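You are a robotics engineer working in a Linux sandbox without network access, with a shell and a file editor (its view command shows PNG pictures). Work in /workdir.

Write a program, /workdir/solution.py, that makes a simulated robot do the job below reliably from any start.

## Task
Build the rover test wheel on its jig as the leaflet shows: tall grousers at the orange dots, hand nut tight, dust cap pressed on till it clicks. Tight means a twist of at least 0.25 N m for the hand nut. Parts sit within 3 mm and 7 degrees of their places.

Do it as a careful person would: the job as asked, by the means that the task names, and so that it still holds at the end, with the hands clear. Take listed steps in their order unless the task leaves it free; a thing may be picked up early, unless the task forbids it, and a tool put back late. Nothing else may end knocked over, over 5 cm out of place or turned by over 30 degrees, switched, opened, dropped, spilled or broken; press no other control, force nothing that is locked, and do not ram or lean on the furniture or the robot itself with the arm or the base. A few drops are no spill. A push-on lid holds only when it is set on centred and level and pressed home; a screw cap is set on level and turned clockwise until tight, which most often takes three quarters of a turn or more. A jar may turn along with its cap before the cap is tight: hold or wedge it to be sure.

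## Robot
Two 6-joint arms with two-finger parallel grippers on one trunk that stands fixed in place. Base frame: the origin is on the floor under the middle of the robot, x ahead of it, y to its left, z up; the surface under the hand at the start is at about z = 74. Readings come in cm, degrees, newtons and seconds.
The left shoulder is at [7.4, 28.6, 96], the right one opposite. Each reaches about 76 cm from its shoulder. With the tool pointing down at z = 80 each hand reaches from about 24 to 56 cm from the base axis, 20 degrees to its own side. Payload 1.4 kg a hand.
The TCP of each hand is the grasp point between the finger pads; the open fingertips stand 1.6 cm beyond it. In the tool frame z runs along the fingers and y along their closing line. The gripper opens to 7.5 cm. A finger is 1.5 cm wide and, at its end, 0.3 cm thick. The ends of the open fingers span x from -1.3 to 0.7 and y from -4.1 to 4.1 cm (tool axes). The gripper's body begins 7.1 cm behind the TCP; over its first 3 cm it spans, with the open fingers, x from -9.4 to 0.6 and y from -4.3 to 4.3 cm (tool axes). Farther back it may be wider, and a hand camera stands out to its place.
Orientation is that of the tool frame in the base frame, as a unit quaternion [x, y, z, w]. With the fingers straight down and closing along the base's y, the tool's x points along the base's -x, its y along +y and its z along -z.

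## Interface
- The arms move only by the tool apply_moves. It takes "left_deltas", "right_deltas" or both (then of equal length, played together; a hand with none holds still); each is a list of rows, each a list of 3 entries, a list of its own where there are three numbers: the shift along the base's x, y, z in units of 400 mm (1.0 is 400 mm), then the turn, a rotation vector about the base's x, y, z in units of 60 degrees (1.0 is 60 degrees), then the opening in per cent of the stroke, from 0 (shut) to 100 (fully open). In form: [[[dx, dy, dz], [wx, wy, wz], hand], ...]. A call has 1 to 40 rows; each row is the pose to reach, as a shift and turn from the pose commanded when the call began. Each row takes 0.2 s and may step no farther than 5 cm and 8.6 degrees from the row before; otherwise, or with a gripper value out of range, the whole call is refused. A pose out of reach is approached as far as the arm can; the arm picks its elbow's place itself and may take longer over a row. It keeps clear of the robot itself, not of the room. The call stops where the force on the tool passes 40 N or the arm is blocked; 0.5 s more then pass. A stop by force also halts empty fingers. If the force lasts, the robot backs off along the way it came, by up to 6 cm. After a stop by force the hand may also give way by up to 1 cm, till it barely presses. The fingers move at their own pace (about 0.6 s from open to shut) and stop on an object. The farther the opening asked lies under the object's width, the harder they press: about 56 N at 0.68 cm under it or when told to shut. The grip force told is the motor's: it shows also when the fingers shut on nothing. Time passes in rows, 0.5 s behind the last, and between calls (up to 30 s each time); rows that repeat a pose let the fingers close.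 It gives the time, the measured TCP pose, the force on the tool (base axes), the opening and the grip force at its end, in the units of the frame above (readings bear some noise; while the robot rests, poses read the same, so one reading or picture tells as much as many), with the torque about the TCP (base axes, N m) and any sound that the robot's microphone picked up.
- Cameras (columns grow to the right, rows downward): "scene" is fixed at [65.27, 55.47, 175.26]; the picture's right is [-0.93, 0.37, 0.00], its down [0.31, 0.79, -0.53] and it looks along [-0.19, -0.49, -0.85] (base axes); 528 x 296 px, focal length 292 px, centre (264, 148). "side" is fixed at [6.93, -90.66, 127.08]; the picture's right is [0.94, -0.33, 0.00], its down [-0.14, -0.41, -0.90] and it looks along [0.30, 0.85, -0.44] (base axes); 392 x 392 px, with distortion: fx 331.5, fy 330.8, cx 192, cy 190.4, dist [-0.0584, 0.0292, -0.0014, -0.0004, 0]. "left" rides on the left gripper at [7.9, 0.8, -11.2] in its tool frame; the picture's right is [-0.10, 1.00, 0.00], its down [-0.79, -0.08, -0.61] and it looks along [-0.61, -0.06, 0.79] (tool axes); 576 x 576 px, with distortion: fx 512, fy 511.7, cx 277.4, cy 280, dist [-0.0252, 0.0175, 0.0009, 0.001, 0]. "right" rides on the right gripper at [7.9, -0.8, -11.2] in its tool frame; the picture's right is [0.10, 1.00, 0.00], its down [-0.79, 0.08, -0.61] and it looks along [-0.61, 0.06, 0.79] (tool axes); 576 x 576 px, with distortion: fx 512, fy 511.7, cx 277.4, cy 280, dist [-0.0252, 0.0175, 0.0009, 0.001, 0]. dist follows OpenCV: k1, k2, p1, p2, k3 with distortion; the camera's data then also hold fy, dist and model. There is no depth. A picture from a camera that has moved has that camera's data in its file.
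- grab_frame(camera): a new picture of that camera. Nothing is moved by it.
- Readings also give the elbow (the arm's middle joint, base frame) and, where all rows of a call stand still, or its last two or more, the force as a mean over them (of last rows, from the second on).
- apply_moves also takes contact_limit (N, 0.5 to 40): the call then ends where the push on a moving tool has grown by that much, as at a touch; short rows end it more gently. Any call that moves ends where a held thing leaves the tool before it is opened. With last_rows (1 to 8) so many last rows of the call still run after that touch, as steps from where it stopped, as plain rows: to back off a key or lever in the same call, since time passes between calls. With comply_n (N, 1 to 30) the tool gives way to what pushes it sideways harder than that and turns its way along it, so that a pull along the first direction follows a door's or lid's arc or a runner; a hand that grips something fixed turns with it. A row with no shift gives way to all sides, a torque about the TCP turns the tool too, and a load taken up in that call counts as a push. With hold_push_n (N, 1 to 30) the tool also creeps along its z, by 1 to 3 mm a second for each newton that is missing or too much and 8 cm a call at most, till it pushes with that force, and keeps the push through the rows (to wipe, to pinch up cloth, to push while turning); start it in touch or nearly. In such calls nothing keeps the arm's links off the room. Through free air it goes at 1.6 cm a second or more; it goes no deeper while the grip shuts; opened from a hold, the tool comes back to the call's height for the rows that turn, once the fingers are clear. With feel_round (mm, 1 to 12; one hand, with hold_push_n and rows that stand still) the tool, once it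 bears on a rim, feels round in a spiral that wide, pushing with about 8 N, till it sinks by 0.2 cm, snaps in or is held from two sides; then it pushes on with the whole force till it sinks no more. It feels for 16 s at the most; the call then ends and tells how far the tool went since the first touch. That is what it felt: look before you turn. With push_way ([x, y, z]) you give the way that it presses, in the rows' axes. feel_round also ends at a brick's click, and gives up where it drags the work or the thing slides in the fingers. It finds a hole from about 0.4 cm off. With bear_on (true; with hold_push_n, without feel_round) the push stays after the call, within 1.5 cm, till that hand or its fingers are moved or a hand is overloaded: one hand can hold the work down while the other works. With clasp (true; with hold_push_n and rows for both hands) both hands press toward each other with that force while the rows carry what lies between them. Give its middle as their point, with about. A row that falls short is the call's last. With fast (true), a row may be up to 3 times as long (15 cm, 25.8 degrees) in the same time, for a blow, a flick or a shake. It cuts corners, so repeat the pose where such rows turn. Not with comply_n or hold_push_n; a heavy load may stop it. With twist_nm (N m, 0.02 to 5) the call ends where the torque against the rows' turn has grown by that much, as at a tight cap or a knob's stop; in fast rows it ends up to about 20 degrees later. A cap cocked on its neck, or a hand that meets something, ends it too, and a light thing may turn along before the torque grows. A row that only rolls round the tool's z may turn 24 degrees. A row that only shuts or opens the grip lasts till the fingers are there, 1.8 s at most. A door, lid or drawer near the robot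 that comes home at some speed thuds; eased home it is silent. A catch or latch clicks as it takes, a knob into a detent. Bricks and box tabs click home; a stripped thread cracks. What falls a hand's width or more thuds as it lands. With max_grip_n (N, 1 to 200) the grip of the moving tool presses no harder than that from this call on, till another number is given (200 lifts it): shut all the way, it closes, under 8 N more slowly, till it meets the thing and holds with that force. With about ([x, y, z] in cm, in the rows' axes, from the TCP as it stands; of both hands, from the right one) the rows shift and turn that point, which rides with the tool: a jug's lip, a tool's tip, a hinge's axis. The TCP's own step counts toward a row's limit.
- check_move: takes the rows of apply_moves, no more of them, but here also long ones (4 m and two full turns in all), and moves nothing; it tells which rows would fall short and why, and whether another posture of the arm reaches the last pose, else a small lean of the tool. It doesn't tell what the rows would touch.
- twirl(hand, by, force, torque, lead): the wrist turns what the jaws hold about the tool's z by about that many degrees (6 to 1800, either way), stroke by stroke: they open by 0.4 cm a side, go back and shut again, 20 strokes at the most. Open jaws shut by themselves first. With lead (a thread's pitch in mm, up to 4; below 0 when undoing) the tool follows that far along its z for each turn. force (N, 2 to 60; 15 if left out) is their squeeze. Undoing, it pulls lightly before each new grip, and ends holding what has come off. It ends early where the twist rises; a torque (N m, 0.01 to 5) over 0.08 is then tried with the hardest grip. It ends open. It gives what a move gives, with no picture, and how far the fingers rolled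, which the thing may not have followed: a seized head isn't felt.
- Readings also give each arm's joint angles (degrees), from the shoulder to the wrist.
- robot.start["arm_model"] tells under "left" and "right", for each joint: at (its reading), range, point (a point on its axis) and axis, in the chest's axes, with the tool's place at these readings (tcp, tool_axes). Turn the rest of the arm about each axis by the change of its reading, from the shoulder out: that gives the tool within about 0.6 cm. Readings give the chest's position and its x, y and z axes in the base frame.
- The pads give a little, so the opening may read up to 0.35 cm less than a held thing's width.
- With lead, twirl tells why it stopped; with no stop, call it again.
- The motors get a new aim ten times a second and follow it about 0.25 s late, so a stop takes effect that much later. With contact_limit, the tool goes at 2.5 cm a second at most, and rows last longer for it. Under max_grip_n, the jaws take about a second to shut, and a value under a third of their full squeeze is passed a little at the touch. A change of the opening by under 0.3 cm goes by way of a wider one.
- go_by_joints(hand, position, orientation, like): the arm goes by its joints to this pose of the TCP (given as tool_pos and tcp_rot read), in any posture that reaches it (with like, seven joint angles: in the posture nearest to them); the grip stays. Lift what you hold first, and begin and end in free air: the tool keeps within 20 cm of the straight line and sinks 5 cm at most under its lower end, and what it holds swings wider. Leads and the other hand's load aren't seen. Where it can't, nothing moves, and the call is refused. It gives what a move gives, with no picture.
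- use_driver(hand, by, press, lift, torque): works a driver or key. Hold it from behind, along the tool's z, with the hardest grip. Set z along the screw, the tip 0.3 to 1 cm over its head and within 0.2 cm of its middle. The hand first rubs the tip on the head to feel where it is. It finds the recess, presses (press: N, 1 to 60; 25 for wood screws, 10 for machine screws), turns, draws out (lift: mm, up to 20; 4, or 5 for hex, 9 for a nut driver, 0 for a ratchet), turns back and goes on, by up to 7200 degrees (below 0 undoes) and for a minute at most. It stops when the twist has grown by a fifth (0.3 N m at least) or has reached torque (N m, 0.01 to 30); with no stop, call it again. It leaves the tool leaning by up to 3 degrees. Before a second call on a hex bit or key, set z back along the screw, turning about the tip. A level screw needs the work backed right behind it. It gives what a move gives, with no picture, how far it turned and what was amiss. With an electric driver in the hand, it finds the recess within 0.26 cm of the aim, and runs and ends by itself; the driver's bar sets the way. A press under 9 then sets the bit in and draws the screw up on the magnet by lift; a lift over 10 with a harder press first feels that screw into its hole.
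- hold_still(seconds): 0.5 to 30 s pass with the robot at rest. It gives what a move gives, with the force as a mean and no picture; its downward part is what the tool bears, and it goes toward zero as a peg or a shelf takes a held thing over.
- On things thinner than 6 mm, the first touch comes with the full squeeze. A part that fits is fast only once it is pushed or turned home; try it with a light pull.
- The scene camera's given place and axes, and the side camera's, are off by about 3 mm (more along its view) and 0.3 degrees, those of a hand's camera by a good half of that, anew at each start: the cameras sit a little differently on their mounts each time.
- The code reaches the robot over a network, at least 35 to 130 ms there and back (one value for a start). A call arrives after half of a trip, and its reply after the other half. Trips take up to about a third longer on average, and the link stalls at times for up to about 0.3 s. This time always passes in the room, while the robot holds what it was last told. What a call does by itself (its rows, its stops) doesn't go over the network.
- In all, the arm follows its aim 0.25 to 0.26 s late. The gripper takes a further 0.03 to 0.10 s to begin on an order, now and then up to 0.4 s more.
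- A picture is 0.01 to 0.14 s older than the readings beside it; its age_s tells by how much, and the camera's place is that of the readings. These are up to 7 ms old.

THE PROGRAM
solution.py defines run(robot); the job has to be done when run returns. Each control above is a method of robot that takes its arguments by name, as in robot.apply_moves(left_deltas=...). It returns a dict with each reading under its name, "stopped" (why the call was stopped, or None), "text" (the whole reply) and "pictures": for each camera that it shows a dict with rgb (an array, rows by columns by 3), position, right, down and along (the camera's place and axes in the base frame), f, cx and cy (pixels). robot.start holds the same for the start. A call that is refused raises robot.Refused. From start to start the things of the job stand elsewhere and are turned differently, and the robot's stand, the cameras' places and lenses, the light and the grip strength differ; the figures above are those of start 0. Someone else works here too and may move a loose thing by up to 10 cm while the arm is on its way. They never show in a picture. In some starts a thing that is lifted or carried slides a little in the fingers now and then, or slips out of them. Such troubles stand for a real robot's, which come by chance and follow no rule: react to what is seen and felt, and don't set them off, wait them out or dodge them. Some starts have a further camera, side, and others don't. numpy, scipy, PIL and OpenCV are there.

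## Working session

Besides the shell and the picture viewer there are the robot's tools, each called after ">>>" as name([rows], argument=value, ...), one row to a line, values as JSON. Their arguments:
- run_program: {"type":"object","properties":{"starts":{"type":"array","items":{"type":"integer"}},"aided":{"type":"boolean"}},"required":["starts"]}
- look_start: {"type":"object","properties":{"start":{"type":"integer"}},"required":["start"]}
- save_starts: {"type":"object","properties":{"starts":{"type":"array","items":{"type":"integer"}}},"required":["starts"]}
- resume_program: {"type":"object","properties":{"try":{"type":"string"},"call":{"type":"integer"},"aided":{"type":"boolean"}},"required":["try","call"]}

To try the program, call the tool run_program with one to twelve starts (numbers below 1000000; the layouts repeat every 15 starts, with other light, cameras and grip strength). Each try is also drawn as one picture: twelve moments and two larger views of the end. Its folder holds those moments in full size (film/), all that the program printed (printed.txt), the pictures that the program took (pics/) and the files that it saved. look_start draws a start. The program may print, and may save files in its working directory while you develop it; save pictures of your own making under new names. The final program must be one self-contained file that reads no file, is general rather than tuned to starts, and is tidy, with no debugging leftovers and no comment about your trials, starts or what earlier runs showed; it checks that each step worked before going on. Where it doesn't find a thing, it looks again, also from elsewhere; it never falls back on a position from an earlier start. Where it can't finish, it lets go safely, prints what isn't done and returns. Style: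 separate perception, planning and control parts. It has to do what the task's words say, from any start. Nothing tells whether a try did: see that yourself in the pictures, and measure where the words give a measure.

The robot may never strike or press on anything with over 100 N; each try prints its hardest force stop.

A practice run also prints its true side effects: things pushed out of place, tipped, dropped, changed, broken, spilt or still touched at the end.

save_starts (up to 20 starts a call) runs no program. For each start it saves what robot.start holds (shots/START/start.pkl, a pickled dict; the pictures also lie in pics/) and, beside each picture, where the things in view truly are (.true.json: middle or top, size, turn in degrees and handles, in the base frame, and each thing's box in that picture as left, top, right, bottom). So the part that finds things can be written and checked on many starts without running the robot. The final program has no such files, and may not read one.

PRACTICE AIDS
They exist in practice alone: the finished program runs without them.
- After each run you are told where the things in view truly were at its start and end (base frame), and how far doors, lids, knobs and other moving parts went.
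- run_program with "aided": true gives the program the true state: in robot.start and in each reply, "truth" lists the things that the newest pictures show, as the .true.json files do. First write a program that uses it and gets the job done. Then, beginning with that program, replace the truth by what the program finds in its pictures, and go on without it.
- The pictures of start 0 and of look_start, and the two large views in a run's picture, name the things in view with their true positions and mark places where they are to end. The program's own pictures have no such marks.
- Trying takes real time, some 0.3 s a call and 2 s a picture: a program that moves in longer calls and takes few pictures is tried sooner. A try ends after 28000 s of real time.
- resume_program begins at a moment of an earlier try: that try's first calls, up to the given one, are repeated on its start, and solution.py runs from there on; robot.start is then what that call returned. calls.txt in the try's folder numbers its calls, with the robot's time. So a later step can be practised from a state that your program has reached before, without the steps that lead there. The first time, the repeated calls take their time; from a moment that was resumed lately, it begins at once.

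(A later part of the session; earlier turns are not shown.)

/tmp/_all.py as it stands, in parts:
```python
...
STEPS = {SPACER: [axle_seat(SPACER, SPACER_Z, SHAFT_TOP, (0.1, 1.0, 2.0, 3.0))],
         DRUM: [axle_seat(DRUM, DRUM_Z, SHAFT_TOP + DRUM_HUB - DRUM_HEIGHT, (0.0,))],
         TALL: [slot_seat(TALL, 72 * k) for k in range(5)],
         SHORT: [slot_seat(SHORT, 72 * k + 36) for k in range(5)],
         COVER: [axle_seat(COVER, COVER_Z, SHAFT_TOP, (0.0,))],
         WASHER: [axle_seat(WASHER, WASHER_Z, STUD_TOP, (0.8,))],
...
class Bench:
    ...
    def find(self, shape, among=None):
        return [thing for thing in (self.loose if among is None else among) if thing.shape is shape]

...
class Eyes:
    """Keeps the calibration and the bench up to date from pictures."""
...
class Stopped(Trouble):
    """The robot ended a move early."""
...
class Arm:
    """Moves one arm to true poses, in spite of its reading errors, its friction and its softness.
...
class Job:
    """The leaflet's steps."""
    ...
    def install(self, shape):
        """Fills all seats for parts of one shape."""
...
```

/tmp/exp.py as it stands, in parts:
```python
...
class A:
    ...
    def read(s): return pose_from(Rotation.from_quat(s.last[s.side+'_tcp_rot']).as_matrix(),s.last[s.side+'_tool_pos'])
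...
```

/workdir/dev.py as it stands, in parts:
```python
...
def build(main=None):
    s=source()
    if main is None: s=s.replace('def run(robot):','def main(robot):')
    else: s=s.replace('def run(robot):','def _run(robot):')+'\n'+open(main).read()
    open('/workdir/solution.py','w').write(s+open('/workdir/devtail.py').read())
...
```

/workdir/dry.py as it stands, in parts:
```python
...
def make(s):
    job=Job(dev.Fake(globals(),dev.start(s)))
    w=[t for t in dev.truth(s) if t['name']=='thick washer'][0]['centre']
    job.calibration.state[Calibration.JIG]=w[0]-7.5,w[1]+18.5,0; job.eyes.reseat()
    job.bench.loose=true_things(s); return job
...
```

```bash
cd /workdir; cat src/f_planning.py
```

```text
# ======================================================================================
# Planning: grips
# ======================================================================================

TILTS = np.arange(-60, 46, 7.5)
GROUSER_GRIP_DEPTH = 1.8


class Grip:
    """A pinch of a part: the tool's pose in the part's frame, and the part's width there."""

    def __init__(self, point, heading, tilt, width, cost=0.0, frame=np.eye(4), press=0.0):
        """The pads meet over the point, with the fingertips down at its height.

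        The hand leans by the tilt: below zero it points along the heading with its camera low.
        """
        tool = turn(Z, heading) @ turn(Y, tilt) @ DOWN
        pad, *tips = transform(tool, [PAD, (FINGER_FRONT, 0, 1.6), (FINGER[0][1], 0, 1.6)])
        lowest = min(tip[Z] for tip in tips)
        self.pose = inv(frame) @ shift(*np.subtract(point, (pad[X], pad[Y], lowest))) @ tool
        self.width, self.opening, self.press = width, max(width, HEAD_WIDTH) + 1.5, press
        self.cost = cost + abs(tilt + 20) / 80

    def holds(self, opening):
        """Whether shut fingers that read this opening have the part between them."""
        return max(self.width - 0.55, 0.14) < opening < self.width + 0.35


def grips_for(shape, stance):
    """The ways to pinch a part that rests in this stance, but for those that its symmetries give."""
    length, height = shape.high[X], shape.high[Z]
    if shape is DRUM:
        return [Grip((4.7, 0, height - 1.7), heading, tilt, 1.4, cost)
                for heading, cost in ((180, 0.0), (0, 1.0)) for tilt in TILTS]
    if shape is COVER:
        return [Grip((0, 0, 0.5), heading, tilt, 4.76) for heading in range(0, 72, 18) for tilt in TILTS]
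    if shape not in GROUSERS:
        levels = {WASHER: ((-0.45, 0.0), (0.0, 1.0)), NUT: ((0.45, 0.0),)}.get(shape, ((0.2, 0.0),))
        return [Grip((0, 0, z), 0, tilt, 2 * length, cost) for z, cost in levels for tilt in TILTS]
    if stance == 0:
        z = height - GROUSER_GRIP_DEPTH
        ways = [((0.2, 0, z), 0, HEAD_WIDTH, 0.4), ((0.2, 0, z), 180, HEAD_WIDTH, 0.2),
                ((length / 2, 0, z), 90, length, 0.0), ((length / 2, 0, z), -90, length, 0.0)]
        return [Grip(point, heading, tilt, width, cost) for point, heading, width, cost in ways for tilt in TILTS]
    grips = []
    for sign, tilt, along in itertools.product((1, -1), np.arange(-55, 41, 5.0), (-1.5, 0.0, 1.5)):
        if stance == 1:
            grips.append(Grip((along, 0, length - 1.55), 90 - 90 * sign, tilt, BLADE_WIDTH, frame=turn(Y, -90)))
        else:
            grips.append(Grip((length / 2, along, -0.15), 90 * sign, tilt, length, frame=turn(X, 90), press=0.3))
    return grips


class Place:
    """A pose where a part is taken up or let go, and how far it has to move straight up from there."""

    def __init__(self, pose, rise, thing=None, seat=None, drop=0.0):
        self.pose, self.rise, self.thing, self.seat, self.drop = pose, rise, thing, seat, drop
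        self.cost = (drop - seat.drops[0]) / 2 if seat else 0.0


class Transfer:
    """One pick and place. `taken` and `put` are the tool's poses in the frames of the two places."""

    def __init__(self, cost, arm, grip, source, taken, target, put):
        self.cost, self.arm, self.grip = cost, arm, grip
        self.source, self.taken, self.target, self.put = source, taken, target, put


# ======================================================================================
# Planning: room for the arms
# ======================================================================================

def least_distances(centres, radii, things, cap):
    """For each row of spheres, the least distance to any of the things, up to the cap."""
    flat, spans = centres.reshape(-1, 3), np.broadcast_to(radii, centres.shape[:2]).ravel()
    gaps = np.full(len(flat), float(cap))
    low = np.flatnonzero(flat[:, Z] - spans < MAT_Z + STUD_TOP + 2 + cap)
    for thing in things:
        corners = transform(thing.pose, thing.shape.corners)
        near = low if corners[:, Z].max() < MAT_Z + STUD_TOP + 2 else np.arange(len(flat))
        for axis in (Y, X, Z):
            values, reach = flat[near, axis], spans[near] + cap
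            near = near[(values > corners[:, axis].min() - reach) & (values < corners[:, axis].max() + reach)]
        if len(near):
            found = thing.shape.distance(transform(inv(thing.pose), flat[near])) - spans[near]
            gaps[near] = np.minimum(gaps[near], found)
    return gaps.reshape(centres.shape[:2]).min(1)


def ball_gaps(centres, radii, other_centres, other_radii):
    gaps = norm(centres[..., :, None, :] - other_centres[..., None, :, :], axis=-1)
    return (gaps - radii[:, None] - other_radii).min((-1, -2))


class Planner:
    """Finds poses, routes and transfers that the arms can reach with room to spare."""

    LEAST_SLACK, STAGING_COST = 3.0, 2.5
    CLUTTER_TOP = MAT_Z + 5.5
    LINK_RADII = np.concatenate([spheres[:, 3] for spheres in LINK_BALLS.values()])
    # Fingertips may come down to the floor; the rest of the hand keeps well off it.
    FLOOR_GRACE = np.where(HAND_SLIDES == 0, -0.3, np.where(HAND_BALLS[:, Z] > 0.5, 0.7, 0.1))

    def __init__(self, bench, arms):
        self.bench, self.arms = bench, arms
        self.random = np.random.default_rng(0)
        self.shunned, self.least_room = [], 0.3

    def spheres(self, arm, joints, opening):
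        """The centres of the spheres of the hand and of the links."""
        frames = arm.chain.frames(joints)
        local = HAND_BALLS[:, :3] + (np.reshape(opening, (-1, 1)) * HAND_SLIDES)[..., None] * (0, 1, 0)
        links = [transform(frames[k], spheres[:, :3]) for k, spheres in LINK_BALLS.items()]
        return transform(arm.tool_at(joints), local), np.concatenate(links, 1)

    def room(self, arm, joints, opening, ignore=(), held=None, other_arm=False, cap=1.5):
        """The least distance between the arm and all else, for each row of joints."""
        hand, links = self.spheres(arm, joints, opening)
        things = [thing for thing in self.bench.obstacles() if thing not in ignore]
        radii, body, own = HAND_BALLS[:, 3], HAND_SLIDES == 0, len(LINK_BALLS[1]) + len(LINK_BALLS[2]) - 1
        head = body & (HAND_BALLS[:, Z] > -13)
        gaps = [least_distances(hand, radii + 0.3 * body, things, cap),
                least_distances(hand + self.FLOOR_GRACE[:, None] * (0, 0, 1), radii, self.bench.floors, cap),
                least_distances(links[:, 2:], self.LINK_RADII[2:] + 0.5, things + self.bench.floors, cap),
                2 * ball_gaps(hand[:, head], radii[head], links[:, :own], self.LINK_RADII[:own] + 1.0)]
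        if held:
            points = transform(arm.tool_at(joints) @ held.pose, np.unique(held.shape.corners.round(), axis=0))
            gaps.append(least_distances(points, 0.3, things + self.bench.floors, cap))
        if other_arm:
            other = self.other(arm)
            theirs = np.concatenate(self.spheres(other, other.joints[None], other.opening), 1)[0]
            big = np.r_[radii, self.LINK_RADII]
            mine = np.concatenate([hand, links], 1)
            gaps.append(ball_gaps(mine[:, big > 0.6], big[big > 0.6], theirs[big > 0.6], big[big > 0.6] + 2.0))
        return np.min(gaps, axis=0)

    def other(self, arm):
        return next(other for other in self.arms if other is not arm)

    def pose_costs(self, arm, tools, opening, rises=(0.0,), ignore=(), held=None):
        """What it costs to have the tool at each pose and straight above it; inf where it cannot be."""
        shape = tools.shape[:-2]
        tools, opening = tools.reshape(-1, 4, 4), np.broadcast_to(opening, shape).ravel()
        rises = np.broadcast_to(rises, shape + np.shape(rises)[-1:]).reshape(len(tools), -1)
        live = np.flatnonzero(tools[:, 2, 2] < -0.3)
        for side, pose in self.shunned:
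            if side == arm.side:
                live = live[norm((tools[live] - pose)[:, :3] * (8, 8, 8, 1), axis=(1, 2)) > 3.5]
        raised = np.repeat(tools[live, None], rises.shape[1], 1)
        raised[..., 2, 3] += rises[live]
        joints = arm.joints_for(raised)
        slack = arm.chain.slack(joints).min(1)
        live, joints, slack = (values[slack > self.LEAST_SLACK] for values in (live, joints, slack))
        room = np.full(len(live), np.inf)
        for level in range(rises.shape[1]):
            rows = np.flatnonzero(room > self.least_room)
            for some in np.array_split(rows, 1 + len(rows) // 1000) if len(rows) else ():
                found = self.room(arm, joints[some, level], opening[live[some]], ignore, held)
                room[some] = np.minimum(room[some], found)
        comfort = np.maximum(12 - slack, 0) / 10 + np.abs(joints[:, 0, 4:]) @ (1 / 150, 1 / 250)
        costs = np.full(len(tools), np.inf)
        costs[live] = np.where(room > self.least_room, comfort + np.maximum(1.0 - room, 0), np.inf)
        return costs.reshape(shape)

    def raised(self, arm, joints, height):
        """Joints that lift the tool by about this much, letting it tilt a little."""
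        weights = np.array([1, 1, 1, 0.1, 0.1, 0.1])
        jacobian = arm.chain.jacobian(joints) * weights[:, None]
        up = np.r_[arm.chain.forward(joints)[2, :3], 0, 0, 0]
        step = np.linalg.solve(jacobian.T @ jacobian + 0.004 * np.eye(6), jacobian.T @ up)
        return joints + step * height

    def route(self, arm, goal, opening, ignore=()):
        """A smooth way to the goal joints, high over the parts, and the room along it."""
        start, shares = arm.joints, np.linspace(0, 1, 41)[:, None]
        low, high = np.minimum(arm.chain.LOW + 2, start), np.maximum(arm.chain.HIGH - 2, start)
        low[2] = min(arm.chain.STRETCHED + 12, start[2])
        lifts = sorted(itertools.product((0, 5, 11, 18, 28), repeat=2), key=lambda pair: sum(pair) + max(pair))
        detours = [(self.raised(arm, start, a), self.raised(arm, goal, b)) for a, b in lifts]
        detours += [(self.raised(arm, start, 15) + self.random.normal(0, 18, 6),
                     self.raised(arm, goal, 15) + self.random.normal(0, 18, 6)) for _ in range(60)]
        best = None
        for count, (first, second) in enumerate(detours):
            path = np.clip((1 - shares) ** 3 * start + 3 * shares * (1 - shares) * ((1 - shares) * first + shares * second)
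                           + shares ** 3 * goal, low, high)
            room = self.room(arm, path, opening, ignore, arm.held, other_arm=True, cap=4.0)
            tools = arm.tool_at(path)
            points = np.vstack([[PAD], transform(arm.held.pose, arm.held.shape.corners)]) if arm.held else [PAD]
            height = transform(tools, points)[..., Z].min(1) - self.CLUTTER_TOP
            ways = [np.maximum(norm(tools[:, :3, 3] - tools[k, :3, 3], axis=1) - 1, 0) for k in (0, -1)]
            lack = [np.minimum(2.0, np.minimum(gap[0] + 0.25 * ways[0], gap[-1] + 0.25 * ways[1])) - gap
                    for gap in (room, height)]
            lack = max(lack[0].max(), 0.5 * lack[1].max())
            if best is None or lack < best[0] - 0.05:
                best = lack, path, room
            if best[0] < 0.2 or (count >= len(lifts) and best[0] < 0.8):
                break
        _, path, room = best
        if room.min() < min(room[0], room[-1], 0.5) - 0.25:
            raise Trouble(f"the {arm.side} arm has no free way")
        return path, room

    def viewpoints(self, arm, point, away, tilt=-10.0, heading=None):
        """Tool poses from which the camera sees the point from about this far away, best first."""
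        bearing = math.degrees(math.atan2(*(point - arm.chain.base[:3, 3])[1::-1]))
        heading = bearing if heading is None else heading
        tools, costs = [], []
        for swing, lean, scale in itertools.product(range(-80, 81, 20), np.arange(-45, 31, 7.5), (0.7, 0.85, 1, 1.2)):
            tool = turn(Z, bearing + swing) @ turn(Y, lean) @ DOWN
            seen = transform(tool @ arm.camera, [unit(np.array([0, -0.3, 1])) * away * scale])[0]
            tools.append(shift(*(point - seen)) @ tool)
            costs.append(abs(lean - tilt) / 20 + abs(wrap(bearing + swing - heading)) / 50 + 4 * abs(scale - 1))
        tools = np.array(tools)
        joints = arm.joints_for(tools)
        good = np.flatnonzero((arm.chain.slack(joints) > 6) & (tools[:, 2, 3] > self.CLUTTER_TOP + 3))
        if len(good):
            good = good[self.room(arm, joints[good], STROKE, held=arm.held, cap=4.0) > 3.0]
        return tools[good[np.argsort(np.array(costs)[good])]]

    def spread_out(self, arm, tools, count):
        """So many of the poses, as unlike in their joints as can be, in a short order."""
        joints, chosen = arm.joints_for(tools), [0]
        while len(chosen) < min(count, len(tools)):
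            chosen.append(int(norm(joints[:, None] - joints[chosen], axis=2).min(1).argmax()))
        order = min(itertools.permutations(chosen[1:]),
                    key=lambda rest: np.abs(np.diff(joints[[0, *rest]], axis=0)).max(1).sum())
        return tools[[0, *order]]

    def look_before(self, arm, tool, thing):
        """A pose from which the open hand sees the thing well and gets to the grasp quickly."""
        options = [(abs(back - 6) / 4 + abs(up - 1.5) / 3 + abs(lean) / 15,
                    shift(z=up) @ tool @ turn(Y, lean) @ shift(z=-back))
                   for back in (4.5, 6, 8, 11) for up in (0, 1.5, 3, 5) for lean in (0, -10, 10, -20, 20)]
        tools = np.array([pose for _, pose in options])
        costs = np.array([cost for cost, _ in options])
        corners = transform(thing.pose, thing.shape.corners if thing.shape.radius < 5 else [thing.shape.middle])
        seen = transform(inv(tools @ arm.camera), corners)
        good = (seen[..., Y] / seen[..., Z] > -0.5).all(1) & (arm.chain.slack(arm.joints_for(tools)) > 4)
        if good.any():
            good[good] = self.room(arm, arm.joints_for(tools[good]), STROKE) > 1.2
        if good.any():
            return tools[good][costs[good].argmin()]
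        views = self.viewpoints(arm, thing.middle, 24, heading=yaw_of(tool) + 180)
        if not len(views):
            raise Trouble(f"the {arm.side} hand cannot see the {thing.shape.name}")
        return views[0]

    def best_stroke(self):
        """The arm and the grip that turn the nut farthest at one go, with its yaws before and after."""
        yaws, options = np.arange(0, 360, 4.0), []
        ignore = [self.bench.jig, *self.bench.find(NUT, self.bench.mounted)]
        for arm, grip in itertools.product(self.arms, grips_for(NUT, 0)):
            tools = shift(*self.bench.jig.pose[:3, 3]) @ turn(Z, yaws) @ grip.pose
            free = np.isfinite(self.pose_costs(arm, tools, grip.opening, (NUT_Z - 0.4, STUD_TOP + 1), ignore))
            runs = [np.cumprod(np.roll(free, -k - 1)[::-1]).sum() for k in range(len(yaws))]
            first, span = yaws[np.argmax(runs)], 4.0 * (max(runs) - 1)
            spare = max(4.0, (span - 140) / 2)
            options.append((min(span, 150) - 60 * grip.cost, arm, grip, first - spare, first - span + spare))
        _, arm, grip, first, last = max(options, key=lambda option: option[0])
        if first - last < 20:
            raise Trouble("no hand can turn the nut")
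        return arm, grip, first, last

    # ----- transfers

    def free_spots(self, clear, ignore=()):
        """A few places on the mat that are this far from everything."""
        bench = self.bench
        points = bench.chart.points[::4, ::4].reshape(-1, 2)
        points = points[bench.off_mat(points) < -3.5]
        things = [thing for thing in bench.things + bench.fittings if thing not in ignore]
        posts = np.stack([np.c_[points, np.full(len(points), MAT_Z + z)] for z in (0.2, 1.5, 4.0)], 1)
        room = least_distances(posts, 0.0, things, clear + 4)
        spots = []
        for wish in ((30, 0), (37, 17), (37, -17), (40, 32), (40, -32)):
            score = np.where(room > clear, room - 0.25 * norm(points - wish, axis=1), -np.inf)
            if np.isfinite(score.max()) and all(norm(points[score.argmax()] - spot) > 4 for spot in spots):
                spots.append(points[score.argmax()])
        return spots

    def stages(self, shape, stance, ignore=()):
        """Places on the mat where a part can be set down to be taken up anew."""
        rest = shape.stances[stance]
        rest = shift(*-transform(rest, [shape.middle])[0, :2]) @ rest
        return [Place(shift(x, y, MAT_Z) @ turn(Z, yaw) @ rest, 3.0)
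                for x, y in self.free_spots(shape.radius + 1.5, ignore)
                for yaw in np.arange(0, max(shape.period, 1), 20)]

    def place_costs(self, arm, shape, grips, places, ignore=()):
        """For each grip and place: the cost of the best of the part's symmetries, and the tool there."""
        local = shape.symmetries @ np.array([grip.pose for grip in grips])[:, None]
        tools = np.array([place.pose for place in places])[:, None] @ local[:, None]
        rises = np.array([place.rise for place in places])[:, None, None] * (0, 0.4, 1)
        openings = np.array([grip.opening for grip in grips])[:, None, None]
        costs = self.pose_costs(arm, tools, openings, rises, ignore)
        return (costs.min(2) + [place.cost for place in places],
                local[np.arange(len(grips))[:, None], costs.argmin(2)])

    def transfers(self, shape, stance, sources, targets, ignore=()):
        """The cheapest transfer from each source to each target; None where there is none."""
        table = [[None] * len(targets) for _ in sources]
        for arm in self.arms if sources and targets else ():
            grips = grips_for(shape, stance)
            if sources[0].thing:
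                found = [self.place_costs(arm, shape, grips, [source], [source.thing]) for source in sources]
                take, taken = (np.concatenate(part, 1) for part in zip(*found))
                usable = np.flatnonzero(np.isfinite(take).any(1))
                if not len(usable):
                    continue
                grips, take, taken = [grips[k] for k in usable], take[usable], taken[usable]
                give, put = self.place_costs(arm, shape, grips, targets, ignore)
            else:
                give, put = self.place_costs(arm, shape, grips, targets, ignore)
                usable = np.flatnonzero(np.isfinite(give).any(1))
                if not len(usable):
                    continue
                grips, give, put = [grips[k] for k in usable], give[usable], put[usable]
                take, taken = self.place_costs(arm, shape, grips, sources, ignore)
            own = np.array([grip.cost for grip in grips])
            # A hand that leans back over the wheel hides the seat from its own camera.
            lean = (np.array([place.pose for place in targets]) @ put)[..., Z, X]
            blind = np.maximum(4 * lean - 0.5, 0) * [place.seat is not None for place in targets]
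            totals = (take + own[:, None])[:, :, None] + (give + blind)[:, None, :]
            for s, t in zip(*np.nonzero(np.isfinite(totals.min(0)))):
                g = totals[:, s, t].argmin()
                if table[s][t] is None or totals[g, s, t] < table[s][t].cost:
                    table[s][t] = Transfer(totals[g, s, t], arm, grips[g], sources[s], taken[g, s],
                                           targets[t], put[g, t])
        return table

    def by_stages(self, source, targets):
        """The first transfer of the cheapest way over one or two stages, and that way's cost."""
        shape, ignore = source.thing.shape, [source.thing]
        stance = shape.stance_of(source.pose)
        upright = self.stages(shape, 0, ignore)
        onward = costs_of(self.transfers(shape, 0, upright, targets, ignore), targets).min(1, initial=np.inf)
        upright, onward = [place for place, cost in zip(upright, onward) if cost < np.inf], onward[onward < np.inf]
        first = self.transfers(shape, stance, [source], upright, ignore)[0]
        totals = costs_of([first], upright)[0] + onward + self.STAGING_COST
        if totals.min(initial=np.inf) == np.inf and upright:
            between = self.stages(shape, stance, ignore)
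            second = costs_of(self.transfers(shape, stance, between, upright, ignore), upright)
            first = self.transfers(shape, stance, [source], between, ignore)[0]
            totals = costs_of([first], between)[0] + (second + onward).min(1) + 2 * self.STAGING_COST
        return (first[totals.argmin()], totals.min()) if totals.min(initial=np.inf) < np.inf else (None, np.inf)

    def toward(self, seats):
        """The next pick and place that brings a loose part toward one of these seats, or None."""
        shape, jig = seats[0].shape, self.bench.jig.pose
        targets = [Place(shift(z=drop) @ jig @ seat.pose, seat.clear - drop, seat=seat, drop=drop)
                   for seat in seats for drop in seat.drops]
        sources = [Place(thing.pose, 4.0, thing=thing) for thing in self.bench.find(shape)]
        upright = [source for source in sources if shape.stance_of(source.pose) == 0]
        table = self.transfers(shape, 0, upright, targets)
        costs = costs_of(table, targets)
        pairs = zip(*linear_sum_assignment(np.minimum(costs, 2 * self.STAGING_COST + 1)))
        direct = min((table[s][t] for s, t in pairs if table[s][t]), key=lambda move: move.cost, default=None)
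        if direct and direct.cost < self.STAGING_COST + 1.5:
            return direct
        for source in sorted(sources, key=lambda source: source not in upright):
            staged, cost = self.by_stages(source, targets)
            if staged:
                return direct if direct and direct.cost < cost else staged
        return direct

    def clearing(self, shape):
        """A pick and place that takes a small part away from beside a part of this shape, or None."""
        pairs = [(norm(thing.middle - other.middle) - shape.radius, other) for thing in self.bench.find(shape)
                 for other in self.bench.loose if other is not thing and other.shape.colour]
        for _, other in sorted((pair for pair in pairs if pair[0] < 8), key=lambda pair: pair[0]):
            stance = other.shape.stance_of(other.pose)
            moves = self.transfers(other.shape, stance, [Place(other.pose, 4.0, thing=other)],
                                   self.stages(other.shape, stance), [other])[0]
            if any(moves):
                return min(filter(None, moves), key=lambda move: move.cost)
        return None

    def next_transfer(self, seats):
        """The next pick and place on the way to one of these seats, with less and less room if need be."""
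        shape = seats[0].shape
        move = self.toward(seats)
        if move is None and self.shunned:
            self.shunned = []
            move = self.toward(seats)
        usual = self.least_room
        for self.least_room in (0.05, -0.2):
            move = move or self.toward(seats) or self.clearing(shape)
        self.least_room = usual
        if move is None:
            raise Trouble(f"no grip brings a {shape.name} to its place")
        return move


def costs_of(table, targets):
    return np.reshape([move.cost if move else np.inf for row in table for move in row], (len(table), len(targets)))
```

```bash
cd /workdir; cat src/g_control.py
```

```text
# ======================================================================================
# Control
# ======================================================================================

class Stopped(Trouble):
    """The robot ended a move early."""


class Link:
    """The connection to the robot, with its latest readings."""

    def __init__(self, robot):
        self.robot, self.readings = robot, dict(robot.start)

    def call(self, name, **arguments):
        try:
            reply = getattr(self.robot, name)(**arguments)
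        except self.robot.Refused as refusal:
            raise Trouble(f"the robot refused: {refusal}") from refusal
        self.readings.update(reply)
        return reply

    def picture(self, camera):
        return self.call("grab_frame", camera=camera)["pictures"][camera]


class Arm:
    """Moves one arm to true poses, in spite of its reading errors, its friction and its softness.

    Each joint is a spring between its command and its place. The command leads the joint by the
    friction, on the side toward which it moves, and by the sag under the load. A move ends with a
    run-up in which every joint turns the same way as in the descent that may follow.
    """

    COMPLIANCE = np.array([0.72, 0.72, 0.72, 5.7, 5.7, 5.7])
    FRICTION = np.array([0.15, 0.38, 0.25, 0.25, 0.3, 0.17])
    RUN_UP, RUN_UP_HEIGHT = np.array([0.55, 0.3, 0.0, 0.0, 0.5, 0.5]), 0.6
    EASING = (0.0, 0.0, 0.2, 0.45, 0.68, 0.86, 0.96, 1.0)
    ROW_LENGTH, ROW_TURN, MOST_ROWS = 4.2, 7.5, 40

    def __init__(self, link, side, calibration):
        self.link, self.side, self.calibration = link, side, calibration
        self.chain = calibration.chains[side]
        self.command, self.aim, self.ways = self.joints, self.joints, np.zeros(6)
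        self.camera = inv(self.pose_as_read) @ View(link.readings["pictures"][side]).pose
        self.asked_opening, self.held, self.bearing, self.pressing = STROKE, None, False, 0.0

    def reading(self, name):
        return self.link.readings[f"{self.side}_{name}"]

    @property
    def pose_as_read(self):
        return pose_from(Rotation.from_quat(self.reading("tcp_rot")).as_matrix(), self.reading("tool_pos"))

    @property
    def joints(self):
        return self.chain.inverse(self.pose_as_read)

    @property
    def opening(self):
        return float(self.reading("grip_width"))

    @property
    def load(self):
        """Where, in the tool frame, the hand bears a weight, and that weight less what it presses down with."""
        if not self.held:
            return PAD, -self.pressing
        return self.held.middle, 9.81 * self.held.shape.weight * self.bearing - self.pressing

    @property
    def tool(self):
        return self.tool_at(self.joints)

    def tool_at(self, joints):
        return self.calibration.tool(self.side, joints, self.load)

    def joints_for(self, tool):
        return self.calibration.joints(self.side, tool, self.load)

    def reachable(self, tools):
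        joints = self.joints_for(np.asarray(tools))
        if self.chain.slack(joints).min() < 0.5:
            raise Trouble(f"a pose is out of the {self.side} arm's reach")
        return joints

    def look(self):
        """A picture from the hand's camera, placed as well as is known."""
        view = HandView(self.link.picture(self.side), self.side, self.joints, self.camera, self.opening, self.load)
        self.calibration.move_on(self.side, view.joints)
        self.calibration.place(view)
        return view

    # ----- rows

    def efforts(self, path, lengths, turn_limit):
        """How many rows each step of a path of joints takes."""
        poses = self.chain.forward(path)
        steps = inv(poses[:-1]) @ poses[1:]
        turns = Rotation.from_matrix(steps[:, :3, :3]).magnitude() / RAD
        return np.maximum(norm(steps[:, :3, 3], axis=1) / lengths, turns / turn_limit)

    def timed(self, path, lengths):
        """Rows along a path of joints, no longer than the lengths given for its points."""
        lengths = np.broadcast_to(np.minimum(lengths, self.ROW_LENGTH), len(path))[1:]
        efforts = np.maximum(self.efforts(path, lengths, np.minimum(self.ROW_TURN, 3 * lengths)),
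                             np.abs(np.diff(path, axis=0)).max(1) / 10)
        total = np.append(0, np.cumsum(efforts + 1e-9))
        marks = np.linspace(0, total[-1], 1 + math.ceil(total[-1]))[1:]
        return list(np.transpose([np.interp(marks, total, column) for column in path.T]))

    def straight(self, start, end, step):
        """Rows along a straight line of the tool, the last step shorter."""
        way = max(distance(start, end), norm(offset(inv(start) @ end)[3:]) / 6)
        count = max(1, math.ceil(way / step))
        shares = [(k + 1) / count for k in range(count - 1)] + ([1 - 0.3 / count] if way > 0.8 else []) + [1.0]
        return list(self.reachable([blend(start, end, share) for share in shares]))

    def lead(self, joints):
        point, weight = self.load
        return self.ways * self.FRICTION + self.COMPLIANCE * self.chain.torques(joints, point, (0, 0, weight))

    def send(self, commands, opening=None, **options):
        """Sends joint commands as rows. Gives why the robot stopped, or None."""
        path = np.vstack([self.command, commands])
        counts = np.ceil(self.efforts(path, 4.8, 8.3) + 1e-9).astype(int)
        commands = np.vstack([np.linspace(a, b, count + 1)[1:] for a, b, count in zip(path, path[1:], counts)])
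        self.asked_opening = self.asked_opening if opening is None else float(np.clip(opening, 0, STROKE))
        for first in range(0, len(commands), self.MOST_ROWS):
            some = commands[first:first + self.MOST_ROWS]
            start, poses = self.chain.forward(self.command), self.chain.forward(some)
            turns = Rotation.from_matrix(poses[:, :3, :3] @ start[:3, :3].T).as_rotvec(degrees=True)
            rows = [[((pose - start)[:3, 3] / 40).tolist(), (spin / 60).tolist(), 100 * self.asked_opening / STROKE]
                    for pose, spin in zip(poses, turns)]
            reply = self.link.call("apply_moves", **{f"{self.side}_deltas": rows}, **options)
            self.command = some[-1]
            stopped = reply["stopped"] or ("out of reach" if "out of reach" in reply["text"] else None)
            if stopped:
                self.command, self.aim = self.joints, self.joints
                return stopped
        return None

    def follow(self, rows, opening=None, trust=1.0, **options):
        """Takes the joints through the rows. In free air, what is missed at the end is trusted to last."""
        commands = []
        for row in rows:
            self.ways = np.where(np.abs(row - self.aim) > 0.03, np.sign(row - self.aim), self.ways)
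            self.aim = row
            commands.append(row + self.lead(row))
        stopped = self.send(commands, opening, **options)
        if stopped:
            raise Stopped(f"the {self.side} arm was stopped: {stopped}")
        self.command = self.command + trust * (self.joints - self.aim)

    # ----- moves

    def go(self, goal, path=None, lengths=2.0, opening=None, onward=(), trust=1.0):
        """Goes along the path, if one is given, to the goal joints, and on through the onward ones."""
        down = self.chain.inverse(shift(z=-0.2) @ self.chain.forward(goal)) - goal
        start = goal - down * self.RUN_UP_HEIGHT / 0.2 - np.where(down < -0.002, -1, 1) * self.RUN_UP
        path = np.linspace(self.joints, goal, 5) if path is None else path
        rows = self.timed(path + (start - goal) * np.linspace(0, 1, len(path))[:, None] ** 3, lengths)
        rows += [start + share * (goal - start) for share in self.EASING[2 * bool(len(onward)):]]
        self.follow(rows + list(onward), opening, trust)

    def slide(self, tool, step, trust=0.0):
        """Moves the aim straight to a tool pose, whatever the tool meets."""
        self.follow(self.straight(self.tool_at(self.aim), tool, step), trust=trust)

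    def lift(self, height, opening=None):
        """Goes straight up, as far as the arm reaches."""
        tool = self.tool
        joints = self.joints_for(np.array([shift(z=z) @ tool for z in np.linspace(0, height, 8)]))
        joints = joints[np.cumprod(self.chain.slack(joints) > 1) > 0]
        if len(joints) > 1:
            self.follow(self.timed(joints, np.linspace(0.6, 3.0, len(joints))), opening, trust=0.5)

    def set_opening(self, opening, **options):
        self.send([self.command], opening, **options)

    def press(self, force):
        """Presses straight down with a force, or stops pressing. Tells whether something clicked."""
        commands = []
        for self.pressing in np.linspace(self.pressing, force, 2 + int(abs(force - self.pressing) / 2))[1:]:
            commands.append(self.aim + self.lead(self.aim))
        if self.send(commands):
            self.pressing = 0.0
        return "click" in self.link.readings["text"]

    def twist(self, point):
        """The torque (N m) with which the hand turns clockwise about an upright line through the point."""
        lever = (self.tool[:3, 3] - point) / 100
        return self.reading("ft_torque")[Z] + np.cross(lever, self.reading("ft_force"))[Z]

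    def set_bearing(self, bearing):
        """Takes the held part's weight over, or hands it over, with the tool where it is."""
        self.bearing = bearing
        self.follow([self.joints] * 2, trust=0.0)
```

```bash
cd /workdir; cat src/h_task.py; cat dry2.py dry.py
```

```text
# ======================================================================================
# The task
# ======================================================================================

FULL_GRIP, TURNING_GRIP = 200, 27
WANTED_TWIST = 0.4


class Job:
    """The leaflet's steps."""

    def __init__(self, robot):
        self.link = Link(robot)
        jig_pose = self.rough_jig_pose()
        self.calibration = Calibration(robot.start, jig_pose)
        self.bench = Bench(jig_pose)
        self.eyes = Eyes(self.calibration, self.bench)
        self.arms = [Arm(self.link, side, self.calibration) for side in SIDES]
        self.planner = Planner(self.bench, self.arms)
        self.empty = {shape: list(seats) for shape, seats in STEPS.items()}

    @property
    def wanted(self):
        return {shape: len(seats) for shape, seats in self.empty.items()}

    def rough_jig_pose(self):
        chart = Chart((22, 78), (-40, 40), 0.5)
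        pictures = self.link.readings["pictures"]
        for camera in ("scene", "left", "right", "side"):
            if camera in pictures:
                guesses = guess_flat(View(pictures[camera]), JIG, chart, MAT_Z, count=1)
                if guesses and guesses[0][0] > 0.55:
                    return guesses[0][1]
        raise Trouble("the jig is not to be seen")

    # ----- getting about

    def travel(self, arm, tool, opening=None, ignore=(), onward=()):
        """Takes a hand to a pose by a free way, with the other arm out of the way."""
        self.park(self.planner.other(arm))
        self.go(arm, arm.reachable(tool), opening, ignore, onward)

    def go(self, arm, goal, opening=None, ignore=(), onward=(), trust=1.0):
        width = arm.opening if opening is None else max(opening, arm.opening)
        path, room = self.planner.route(arm, goal, width, ignore)
        arm.go(goal, path, np.maximum(1.4 * room, 1.5), opening, onward, trust)

    def park(self, arm):
        home = np.array([20.0 * SIDES[arm.side], 2, -2, 75, 0, 0])
        if norm(arm.joints - home) > 10:
            self.go(arm, home)

    def look_at(self, arm, point, away, choice=0, **wishes):
        """A view of a point; later choices look from other sides."""
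        tools = self.planner.viewpoints(arm, np.array(point, float), away, **wishes)
        if not len(tools):
            return None
        if choice:
            tools = self.planner.spread_out(arm, tools[:25], choice + 1)
        self.travel(arm, tools[min(choice, len(tools) - 1)], None if arm.held else STROKE)
        return arm.look()

    # ----- getting to know the bench

    def calibrate(self, arm):
        """Learns an arm's errors from views of the bare jig."""
        tools = self.planner.viewpoints(arm, self.bench.jig.pose[:3, 3] + (0, 0, 4), 31, tilt=-20)
        tools = tools[tools[:, 2, 3] > MAT_Z + STUD_TOP + 4]
        sighted, camera = 0, None
        for tool in self.planner.spread_out(arm, tools[:60], 4):
            self.travel(arm, tool, STROKE)
            view = arm.look()
            if camera is None:
                camera = camera_on_hand(view)
                arm.camera = view.camera = arm.camera if camera is None else camera
                self.calibration.place(view)
            if self.eyes.sight_jig(view):
                sighted += 1
                self.eyes.sight_holders(view)
        if sighted < 2:
            raise Trouble(f"the {arm.side} hand's camera does not find the jig")

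    def sweep(self, arm, choice=0):
        """Views of this arm's half of the bench."""
        x, y = self.bench.jig.pose[:2, 3]
        sign, views = SIDES[arm.side], []
        for ahead, aside in ((-19, 10), (0, 20), (-1, 39), (-19, 32)):
            view = self.look_at(arm, (x + ahead, y + sign * aside, MAT_Z), 37, choice, tilt=5, heading=0)
            if view:
                self.eyes.sight_holders(view)
                for shape in (DRUM, COVER):
                    fit = self.eyes.spot_flat(view, shape) if self.wanted[shape] else None
                    if fit and fit.seen > 0.5 and fit.support > 0.6:
                        self.eyes.learn_level(view, fit)
                views.append(view)
        return views

    def survey(self, choice=0, calibrate=False):
        views = []
        for arm in self.arms[::-1]:
            if calibrate:
                self.calibrate(arm)
            views += self.sweep(arm, choice)
        for view in views:
            self.calibration.place(view)
        self.eyes.reseat()
        self.eyes.take_stock(views, self.wanted)

    def missing(self, shape):
        return len(self.bench.find(shape)) < self.wanted[shape]

    def nearest_arm(self, point):
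        return min(self.arms, key=lambda arm: norm(arm.chain.base[:2, 3] - point[:2]))

    def search(self, shape, place):
        """Looks for the parts of a shape that are missing, first round a place and then everywhere."""
        for choice in range(2):
            view = self.missing(shape) and self.look_at(self.nearest_arm(place), (*place[:2], MAT_Z), 36, choice, tilt=5)
            if view:
                self.eyes.sight_holders(view)
                self.eyes.sight_kind(view, shape)
        for choice in range(3):
            if self.missing(shape) and (choice == 0 or not self.bench.find(shape)):
                self.survey(choice)
        if not self.bench.find(shape):
            raise Trouble(f"no {shape.name} is to be found")

    # ----- taking parts up and setting them down

    def pick(self, move):
        """Takes up the part of a transfer where it is seen to lie."""
        arm, thing, grip = move.arm, move.source.thing, move.grip
        planned = thing.pose
        self.travel(arm, self.planner.look_before(arm, planned @ move.taken, thing), STROKE)
        view = arm.look()
        self.eyes.sight_holders(view)
        if thing not in self.eyes.sight_kind(view, thing.shape, thing.middle):
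            self.bench.forget(thing)
            raise Trouble(f"the {thing.shape.name} is not where it was")
        change = offset(inv(planned) @ thing.pose)
        note("pick", arm.side, thing.shape.name, thing.middle, "change", change, "cost", move.cost, "seat" if move.target.seat else "stage")
        if norm(change[:3]) > 2.0 or norm(change[3:]) > 15:
            raise Trouble(f"the {thing.shape.name} has moved")
        grasp = thing.pose @ move.taken
        hover = shift(z=move.source.rise) @ grasp
        descent = arm.straight(hover, shift(z=-grip.press) @ grasp, 1.2)
        self.go(arm, arm.reachable(hover), grip.opening, [thing], descent, trust=0.0)
        miss = (inv(arm.tool) @ grasp @ shift(*PAD))[:3, 3] - PAD
        arm.set_opening(0.0, max_grip_n=FULL_GRIP)
        note(" miss", miss, "width", arm.opening, grip.width)
        self.bench.forget(thing)
        if not grip.holds(arm.opening):
            arm.set_opening(grip.opening)
            raise Trouble(f"the fingers missed the {thing.shape.name}")
        arm.held, arm.bearing = Thing(thing.shape, shift(miss[X], 0, miss[Z]) @ inv(grip.pose)), True
        move.origin = thing.shape.turned_like(thing.pose, grasp @ inv(grip.pose))
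        arm.lift(move.source.rise)
        self.eyes.sight_held(arm.look(), arm.held)

    def release(self, arm, grip, rise, resting=True):
        """Lets the held part go and draws the hand up. Gives the part."""
        thing = Thing(arm.held.shape, arm.tool @ arm.held.pose)
        if resting:
            arm.set_bearing(False)
        arm.set_opening(grip.opening)
        arm.held = None
        arm.lift(rise)
        return thing

    def set_down(self, arm, grip, goal):
        """Sets the held part down at a pose on the bench."""
        self.travel(arm, shift(z=3.0) @ goal @ inv(arm.held.pose))
        view = arm.look()
        self.eyes.sight_held(view, arm.held)
        self.eyes.sight_holders(view, [Thing(arm.held.shape, view.tool @ arm.held.pose)])
        hover, rest = (shift(z=z) @ goal @ inv(arm.held.pose) for z in (1.5, -0.3))
        arm.go(arm.reachable(hover), onward=arm.straight(hover, rest, 0.5), trust=0.0)
        note(" set down", offset(inv(goal) @ arm.tool @ arm.held.pose))
        self.bench.loose.append(self.release(arm, grip, 4.0))

    def recover(self, move):
        """Frees the hand after a transfer has failed; a part that it still holds goes back."""
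        arm = move.arm
        if arm.pressing:
            arm.press(0.0)
        if arm.held and not move.grip.holds(arm.opening):
            arm.held = None
        if not arm.held:
            arm.lift(4.0)
            return
        lowest = transform(arm.tool @ arm.held.pose, arm.held.shape.corners)[:, Z].min()
        arm.lift(max(MAT_Z + STUD_TOP + 1 - lowest, 0.5))
        self.planner.shunned.append((arm.side, move.target.pose @ move.put))
        self.set_down(arm, move.grip, move.origin)

    # ----- putting parts on the jig

    def align(self, arm, seat, twin):
        """Brings the held part over its seat, by sight. Gives the pose of the seated part."""
        goal = self.bench.seat_pose(seat) @ twin
        self.travel(arm, shift(z=seat.clear) @ goal @ inv(arm.held.pose))
        for count in range(5):
            if count < 2:
                view = arm.look()
                self.eyes.sight_held(view, arm.held)
                anchor = self.eyes.sight_wheel(view, [Thing(seat.shape, view.tool @ arm.held.pose)])
                goal = self.bench.seat_pose(seat) @ twin
                truly(self, arm, goal)
            hover = shift(z=seat.clear) @ goal
            error = offset(inv(hover) @ arm.tool @ arm.held.pose)
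            note("  err", error, anchor and anchor.shape.name)
            if norm(error[:2]) < seat.play and norm(error[3:]) < 1.5:
                break
            arm.go(arm.reachable(hover @ inv(arm.held.pose)), trust=0.6)
        return goal

    def lower(self, arm, goal, height, step, trust=0.0):
        """Lowers the held part toward a height over the goal."""
        wanted = shift(z=height) @ goal
        arm.slide(wanted @ inv(arm.held.pose), step, trust)
        note(" lower", height, offset(inv(wanted) @ arm.tool @ arm.held.pose))

    def feel(self, arm, goal, height, radii):
        """Circles round the goal with a light push, so that the held part may slip into its guide."""
        angles = np.arange(0, 1080, 45.0)
        circles = [shift(radius * math.cos(angle * RAD), radius * math.sin(angle * RAD), height)
                   for radius, angle in zip(np.linspace(*radii, len(angles)), angles)]
        arm.follow(list(arm.reachable(np.array(circles + [shift(z=height)] * 2) @ goal @ inv(arm.held.pose))), trust=0.0)
        note(" FEEL", radii, offset(inv(shift(z=height) @ goal) @ arm.tool @ arm.held.pose))

    def insert(self, move):
        """Threads the held part on to its guide. Gives the pose of the seated part."""
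        arm, seat = move.arm, move.target.seat

        def entered():
            error = (arm.tool @ arm.held.pose - goal)[:3, 3]
            return error[Z] < seat.entry - 0.42 and norm(error[:2]) < 0.6

        for _ in range(3):
            goal = self.align(arm, seat, move.put @ inv(move.grip.pose))
            if seat.clear > seat.entry + 2:
                self.lower(arm, goal, seat.entry + 0.8, 1.2, trust=0.7)
            self.lower(arm, goal, seat.entry - 1.2, 0.4)
            for radii in ((0.25, 0.5), (0.5, 0.8)):
                if not entered():
                    self.feel(arm, goal, seat.entry - 1.2, radii)
            if entered():
                return goal
            arm.lift(seat.clear - seat.entry + 0.5)
        raise Trouble(f"the {seat.shape.name} does not go in")

    def click_home(self, arm):
        """Presses the held cap down, harder and harder, till it clicks."""
        arm.set_bearing(False)
        for force in (6, 10, 14, 18, 22, 26, 30, 34):
            clicked = arm.press(force)
            note(" press", force, clicked, (inv(self.bench.jig.pose) @ arm.tool @ arm.held.pose)[:3, 3], tilt_of(arm.tool @ arm.held.pose), arm.reading("ft_force"))
            arm.look(); truly(self, arm, self.bench.jig.pose @ STEPS[CAP][0].pose)
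            if clicked:
                break
        arm.press(0.0)
        if not clicked:
            raise Trouble("the dust cap does not click")

    def standing(self, arm, thing, highest):
        """How far over its seat a part is seen to stand, from here or else from elsewhere; or None."""
        lowest = None
        for choice in range(3):
            view = arm.look() if choice == 0 else self.look_at(self.nearest_arm(thing.middle), thing.middle, 22,
                                                                choice - 1, tilt=-25)
            if view:
                self.eyes.sight_wheel(view)
                height = self.eyes.sight_seated(view, thing, highest)
                if height is not None:
                    if lowest is not None or height < 0.25:
                        return min(height, highest if lowest is None else lowest)
                    lowest = height
        return lowest

    def mount(self, move):
        """Brings the held part to its seat and sees that it is there."""
        arm, seat, drop = move.arm, move.target.seat, move.target.drop
        goal = self.insert(move)
        if seat.shape is CAP:
            self.click_home(arm)
        else:
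            self.lower(arm, goal, drop or -0.4, 0.9)
        self.release(arm, move.grip, min(seat.clear - drop, 7.0), resting=not drop or seat.shape is CAP)
        thing = Thing(seat.shape, self.bench.jig.pose @ seat.pose, seat.pose)
        self.bench.mounted.append(thing)
        self.empty[seat.shape].remove(seat)
        if seat.shape is NUT:
            self.tighten(thing)
        note(" STANDING", self.standing(arm, thing, seat.entry))

    # ----- the nut

    def twist_home(self, arm, hand, yaw, last, idle):
        """Turns the gripped nut on, little by little, till it bears the wanted twist. Gives the twist, or None."""
        arm.set_opening(0.0, max_grip_n=FULL_GRIP)
        twist = 0.0
        while twist < WANTED_TWIST:
            yaw -= np.clip((WANTED_TWIST + 0.1 - twist) / 0.17, 0.7, 3.0)
            if yaw < last:
                return None
            arm.follow([arm.reachable(hand(yaw))] * 2, trust=0.0)
            twist = arm.twist(self.bench.jig.pose[:3, 3]) - idle
            note("  twist", yaw, twist, arm.reading("ft_torque"), arm.reading("grip_force"))
        return twist

    def screw(self, nut):
        """Turns the nut down, stroke by stroke, till it is tight. Gives the twist."""
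        arm, grip, first, last = self.planner.best_stroke()
        axis, idle = self.bench.jig.pose[:3, 3], []

        def hand(yaw, lift=0.0):
            return shift(*axis) @ shift(z=NUT_Z + height + lift) @ turn(Z, yaw) @ grip.pose

        def sweep(start, end, lift):
            return list(arm.reachable([hand(yaw, lift) for yaw in np.linspace(start, end, 3 + int(abs(end - start) / 8))]))

        height = THREAD_LENGTH
        self.travel(arm, hand(first, 2.8), grip.opening)
        view = arm.look()
        self.eyes.sight_wheel(view)
        seen = self.eyes.sight_seated(view, nut, STUD_TOP - NUT_Z)
        axis, height = self.bench.jig.pose[:3, 3], height if seen is None else max(seen, 0.0)
        note(" screw", arm.side, first, last, tilt_of(grip.pose), height)
        arm.go(arm.reachable(hand(first, 1.5)), onward=arm.straight(hand(first, 1.5), hand(first), 0.6), trust=0.5)
        try:
            for _ in range(math.ceil(3200 / (first - last))):
                arm.set_opening(0.0, max_grip_n=TURNING_GRIP)
                if not grip.holds(arm.opening):
                    raise Trouble("the fingers missed the nut")
                try:
                    arm.follow(sweep(first, last, -0.25), trust=0.0, twist_nm=0.25)
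                    idle.append(arm.twist(axis))
                    yaw = last
                    note("  stroke", height, idle[-1], (inv(self.bench.jig.pose) @ arm.tool @ inv(grip.pose))[:3, 3], arm.reading("grip_force"))
                except Stopped:
                    if not grip.holds(arm.opening):
                        raise
                    yaw = first + wrap(yaw_of(arm.tool @ inv(grip.pose)) - first)
                    twist = self.twist_home(arm, hand, yaw, max(last - 2, yaw - 30), np.median(idle or [0.15]))
                    if twist:
                        return twist
                    yaw = first + wrap(yaw_of(arm.tool @ inv(grip.pose)) - first)
                height = max(height - THREAD_PITCH * (first - yaw) / 360, 0.0)
                arm.follow([arm.reachable(hand(yaw))] * 2 + sweep(yaw, first, 0.1), grip.opening, trust=0.5)
            raise Trouble("the nut does not get tight")
        finally:
            arm.follow([arm.joints] * 2, grip.opening, trust=0.0)
            arm.lift(4.0)

    def tighten(self, nut):
        for attempt in range(3):
            try:
                self.twist = self.screw(nut)
                return
            except Trouble as trouble:
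                note("TROUBLE", trouble)
                if attempt == 2:
                    raise

    # ----- the leaflet

    def install(self, shape):
        """Fills all seats for parts of one shape."""
        failures = 0
        for _ in range(12 * len(self.empty[shape])):
            if not self.bench.find(shape):
                self.search(shape, self.bench.jig.middle)
            move = self.planner.next_transfer(self.empty[shape])
            try:
                self.pick(move)
                if move.target.seat:
                    self.mount(move)
                    failures = 0
                else:
                    self.set_down(move.arm, move.grip, move.target.pose @ move.put @ inv(move.grip.pose))
            except Trouble as trouble:
                note("TROUBLE", trouble)
                failures += 1
                place = move.arm.tool[:3, 3] if move.arm.held else move.source.thing.middle
                self.recover(move)
                if failures > 5:
                    raise
                if self.empty[move.source.thing.shape]:
                    self.search(move.source.thing.shape, place)
            if not self.empty[shape]:
                return
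        raise Trouble(f"the {shape.name} keeps failing")


def run(robot):
    job = Job(robot)
    job.survey(calibrate=True)
    if any(map(job.missing, STEPS)):
        job.survey(1)
    for shape in STEPS:
        job.install(shape)
    for arm in job.arms:
        job.park(arm)
import sys
sys.argv=['x']; exec(open('/tmp/t7.py').read().split("if __name__")[0])
ECHO=False; note=lambda *a:None
Eyes.sight_kind=lambda s,v,shape,near=None: s.bench.find(shape)
Eyes.sight_held=lambda *a:None; Eyes.sight_wheel=lambda *a:None
so=Arm.set_opening
W=[0]
def set_opening(s,o): so(s,o or W[0])
Arm.set_opening=set_opening
pk=Job.pick
def pick(s,m): W[0]=m.grip.width; pk(s,m)
Job.pick=pick
for s in (0,1,5):
    job=make(s); t0=time.process_time()
    try:
        for shape in STEPS: job.install(shape)
    except Trouble as e: print(shape.name,e)
    print(s,job.link.robot.t,time.process_time()-t0)
# plan-only dry run on true layouts
import dev,sys,time
dev.load_dev(globals())
NAMES={'hub spacer':SPACER,'wheel drum':DRUM,'tall grouser':TALL,'short grouser':SHORT,'wheel cover':COVER,'thick washer':WASHER,'hand nut':NUT,'dust cap':CAP}
def true_things(s):
    L=[]
    for t in dev.truth(s):
        sh=NAMES.get(t['name'])
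        if not sh: continue
        c=np.array(t['centre']); yaw=t['yaw']+(18 if sh is DRUM else 90 if sh is COVER else 0); st=0
        if sh in GROUSERS and c[2]<76: st=2 if c[2]<74.8 else 1
        if st==1: yaw+=90
        P=turn(Z,yaw)@sh.stances[st]; m=transform(P,[sh.middle])[0]
        floor=76 if sh is WASHER else 74 if t['foot_top_z'][0]<74.5 else 75
        L.append(Thing(sh,shift(c[0]-m[0],c[1]-m[1],floor)@P))
    return L
def make(s):
    job=Job(dev.Fake(globals(),dev.start(s)))
    w=[t for t in dev.truth(s) if t['name']=='thick washer'][0]['centre']
    job.calibration.state[Calibration.JIG]=w[0]-7.5,w[1]+18.5,0; job.eyes.reseat()
    job.bench.loose=true_things(s); return job
if __name__=='__main__':
  for s in map(int,sys.argv[1:]):
    job=make(s); out=[]; t0=time.process_time()
    for shape in STEPS:
        n=0
        while job.empty[shape]:
            try: m=job.planner.next_transfer(job.empty[shape])
            except Trouble as e: out.append('FAIL '+str(e)); job.empty[shape].pop(); continue
            job.bench.loose.remove(m.source.thing); tool=m.target.pose@m.put
            out.append('%s%s%s:%.1f/%.0f'%(m.arm.side[0].upper(),shape.name.split()[0][0]+shape.name.split()[-1][:2],'' if m.target.seat else '*',m.cost,math.degrees(math.asin(tool[2,0]))))
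            if m.target.seat:
                seat=m.target.seat; job.bench.mounted.append(Thing(shape,job.bench.jig.pose@seat.pose,seat.pose)); job.empty[shape].remove(seat)
            else: job.bench.loose.append(Thing(shape,tool@inv(m.grip.pose)))
            n+=1
            if n>15: out.append('LOOP'); break
    print(s,job.bench.jig.pose[:2,3],'%.0fs'%(time.process_time()-t0),' '.join(out),flush=True)
```

```bash
cd /workdir; cat > dry2.py <<'E'
import sys
sys.argv=['x']; exec(open('/workdir/dry.py').read().split("if __name__")[0])
ECHO=False; note=lambda *a:print(*a) if 'TROUBLE' in str(a[0]) else None
Eyes.sight_kind=lambda s,v,shape,near=None: s.bench.find(shape)
Eyes.sight_held=lambda *a:True; Eyes.sight_wheel=lambda *a:None; Eyes.sight_holders=lambda *a:None; Eyes.sight_seated=lambda *a:0.0
so=Arm.set_opening
W=[0]
def set_opening(s,o,**k): so(s,o or W[0],**k)
Arm.set_opening=set_opening
pk=Job.pick
def pick(s,m): W[0]=m.grip.width; pk(s,m)
Job.pick=pick
fo=Arm.follow; N=[0]
def follow(s,rows,opening=None,trust=1.0,**k):
    if 'twist_nm' in k:
        N[0]+=1
        if N[0]%6==0: fo(s,rows[:3]); raise Stopped('twist')
    fo(s,rows,opening,trust,**k)
Arm.follow=follow
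Arm.twist=lambda s,p: (N.append(0),0.1 if N[0]%6 else .1*(len(N)%9))[1]
pr=Arm.press
Arm.press=lambda s,f:(pr(s,f),f>12)[1]
for s in (0,1):
    job=make(s); t0=time.process_time()
    try:
        for shape in STEPS: job.install(shape)
    except Trouble as e: print(shape.name,e)
    print(s,job.link.robot.t,time.process_time()-t0)
E
timeout 500 python dry2.py 2>&1 | tail -20
```

```text
0 459.8000000000001 17.289542383
1 474.6000000000002 15.869649699
```

```bash
cd /workdir; python -c "import dev; dev.build()"; wc -l solution.py
```

```text
2335 solution.py
```

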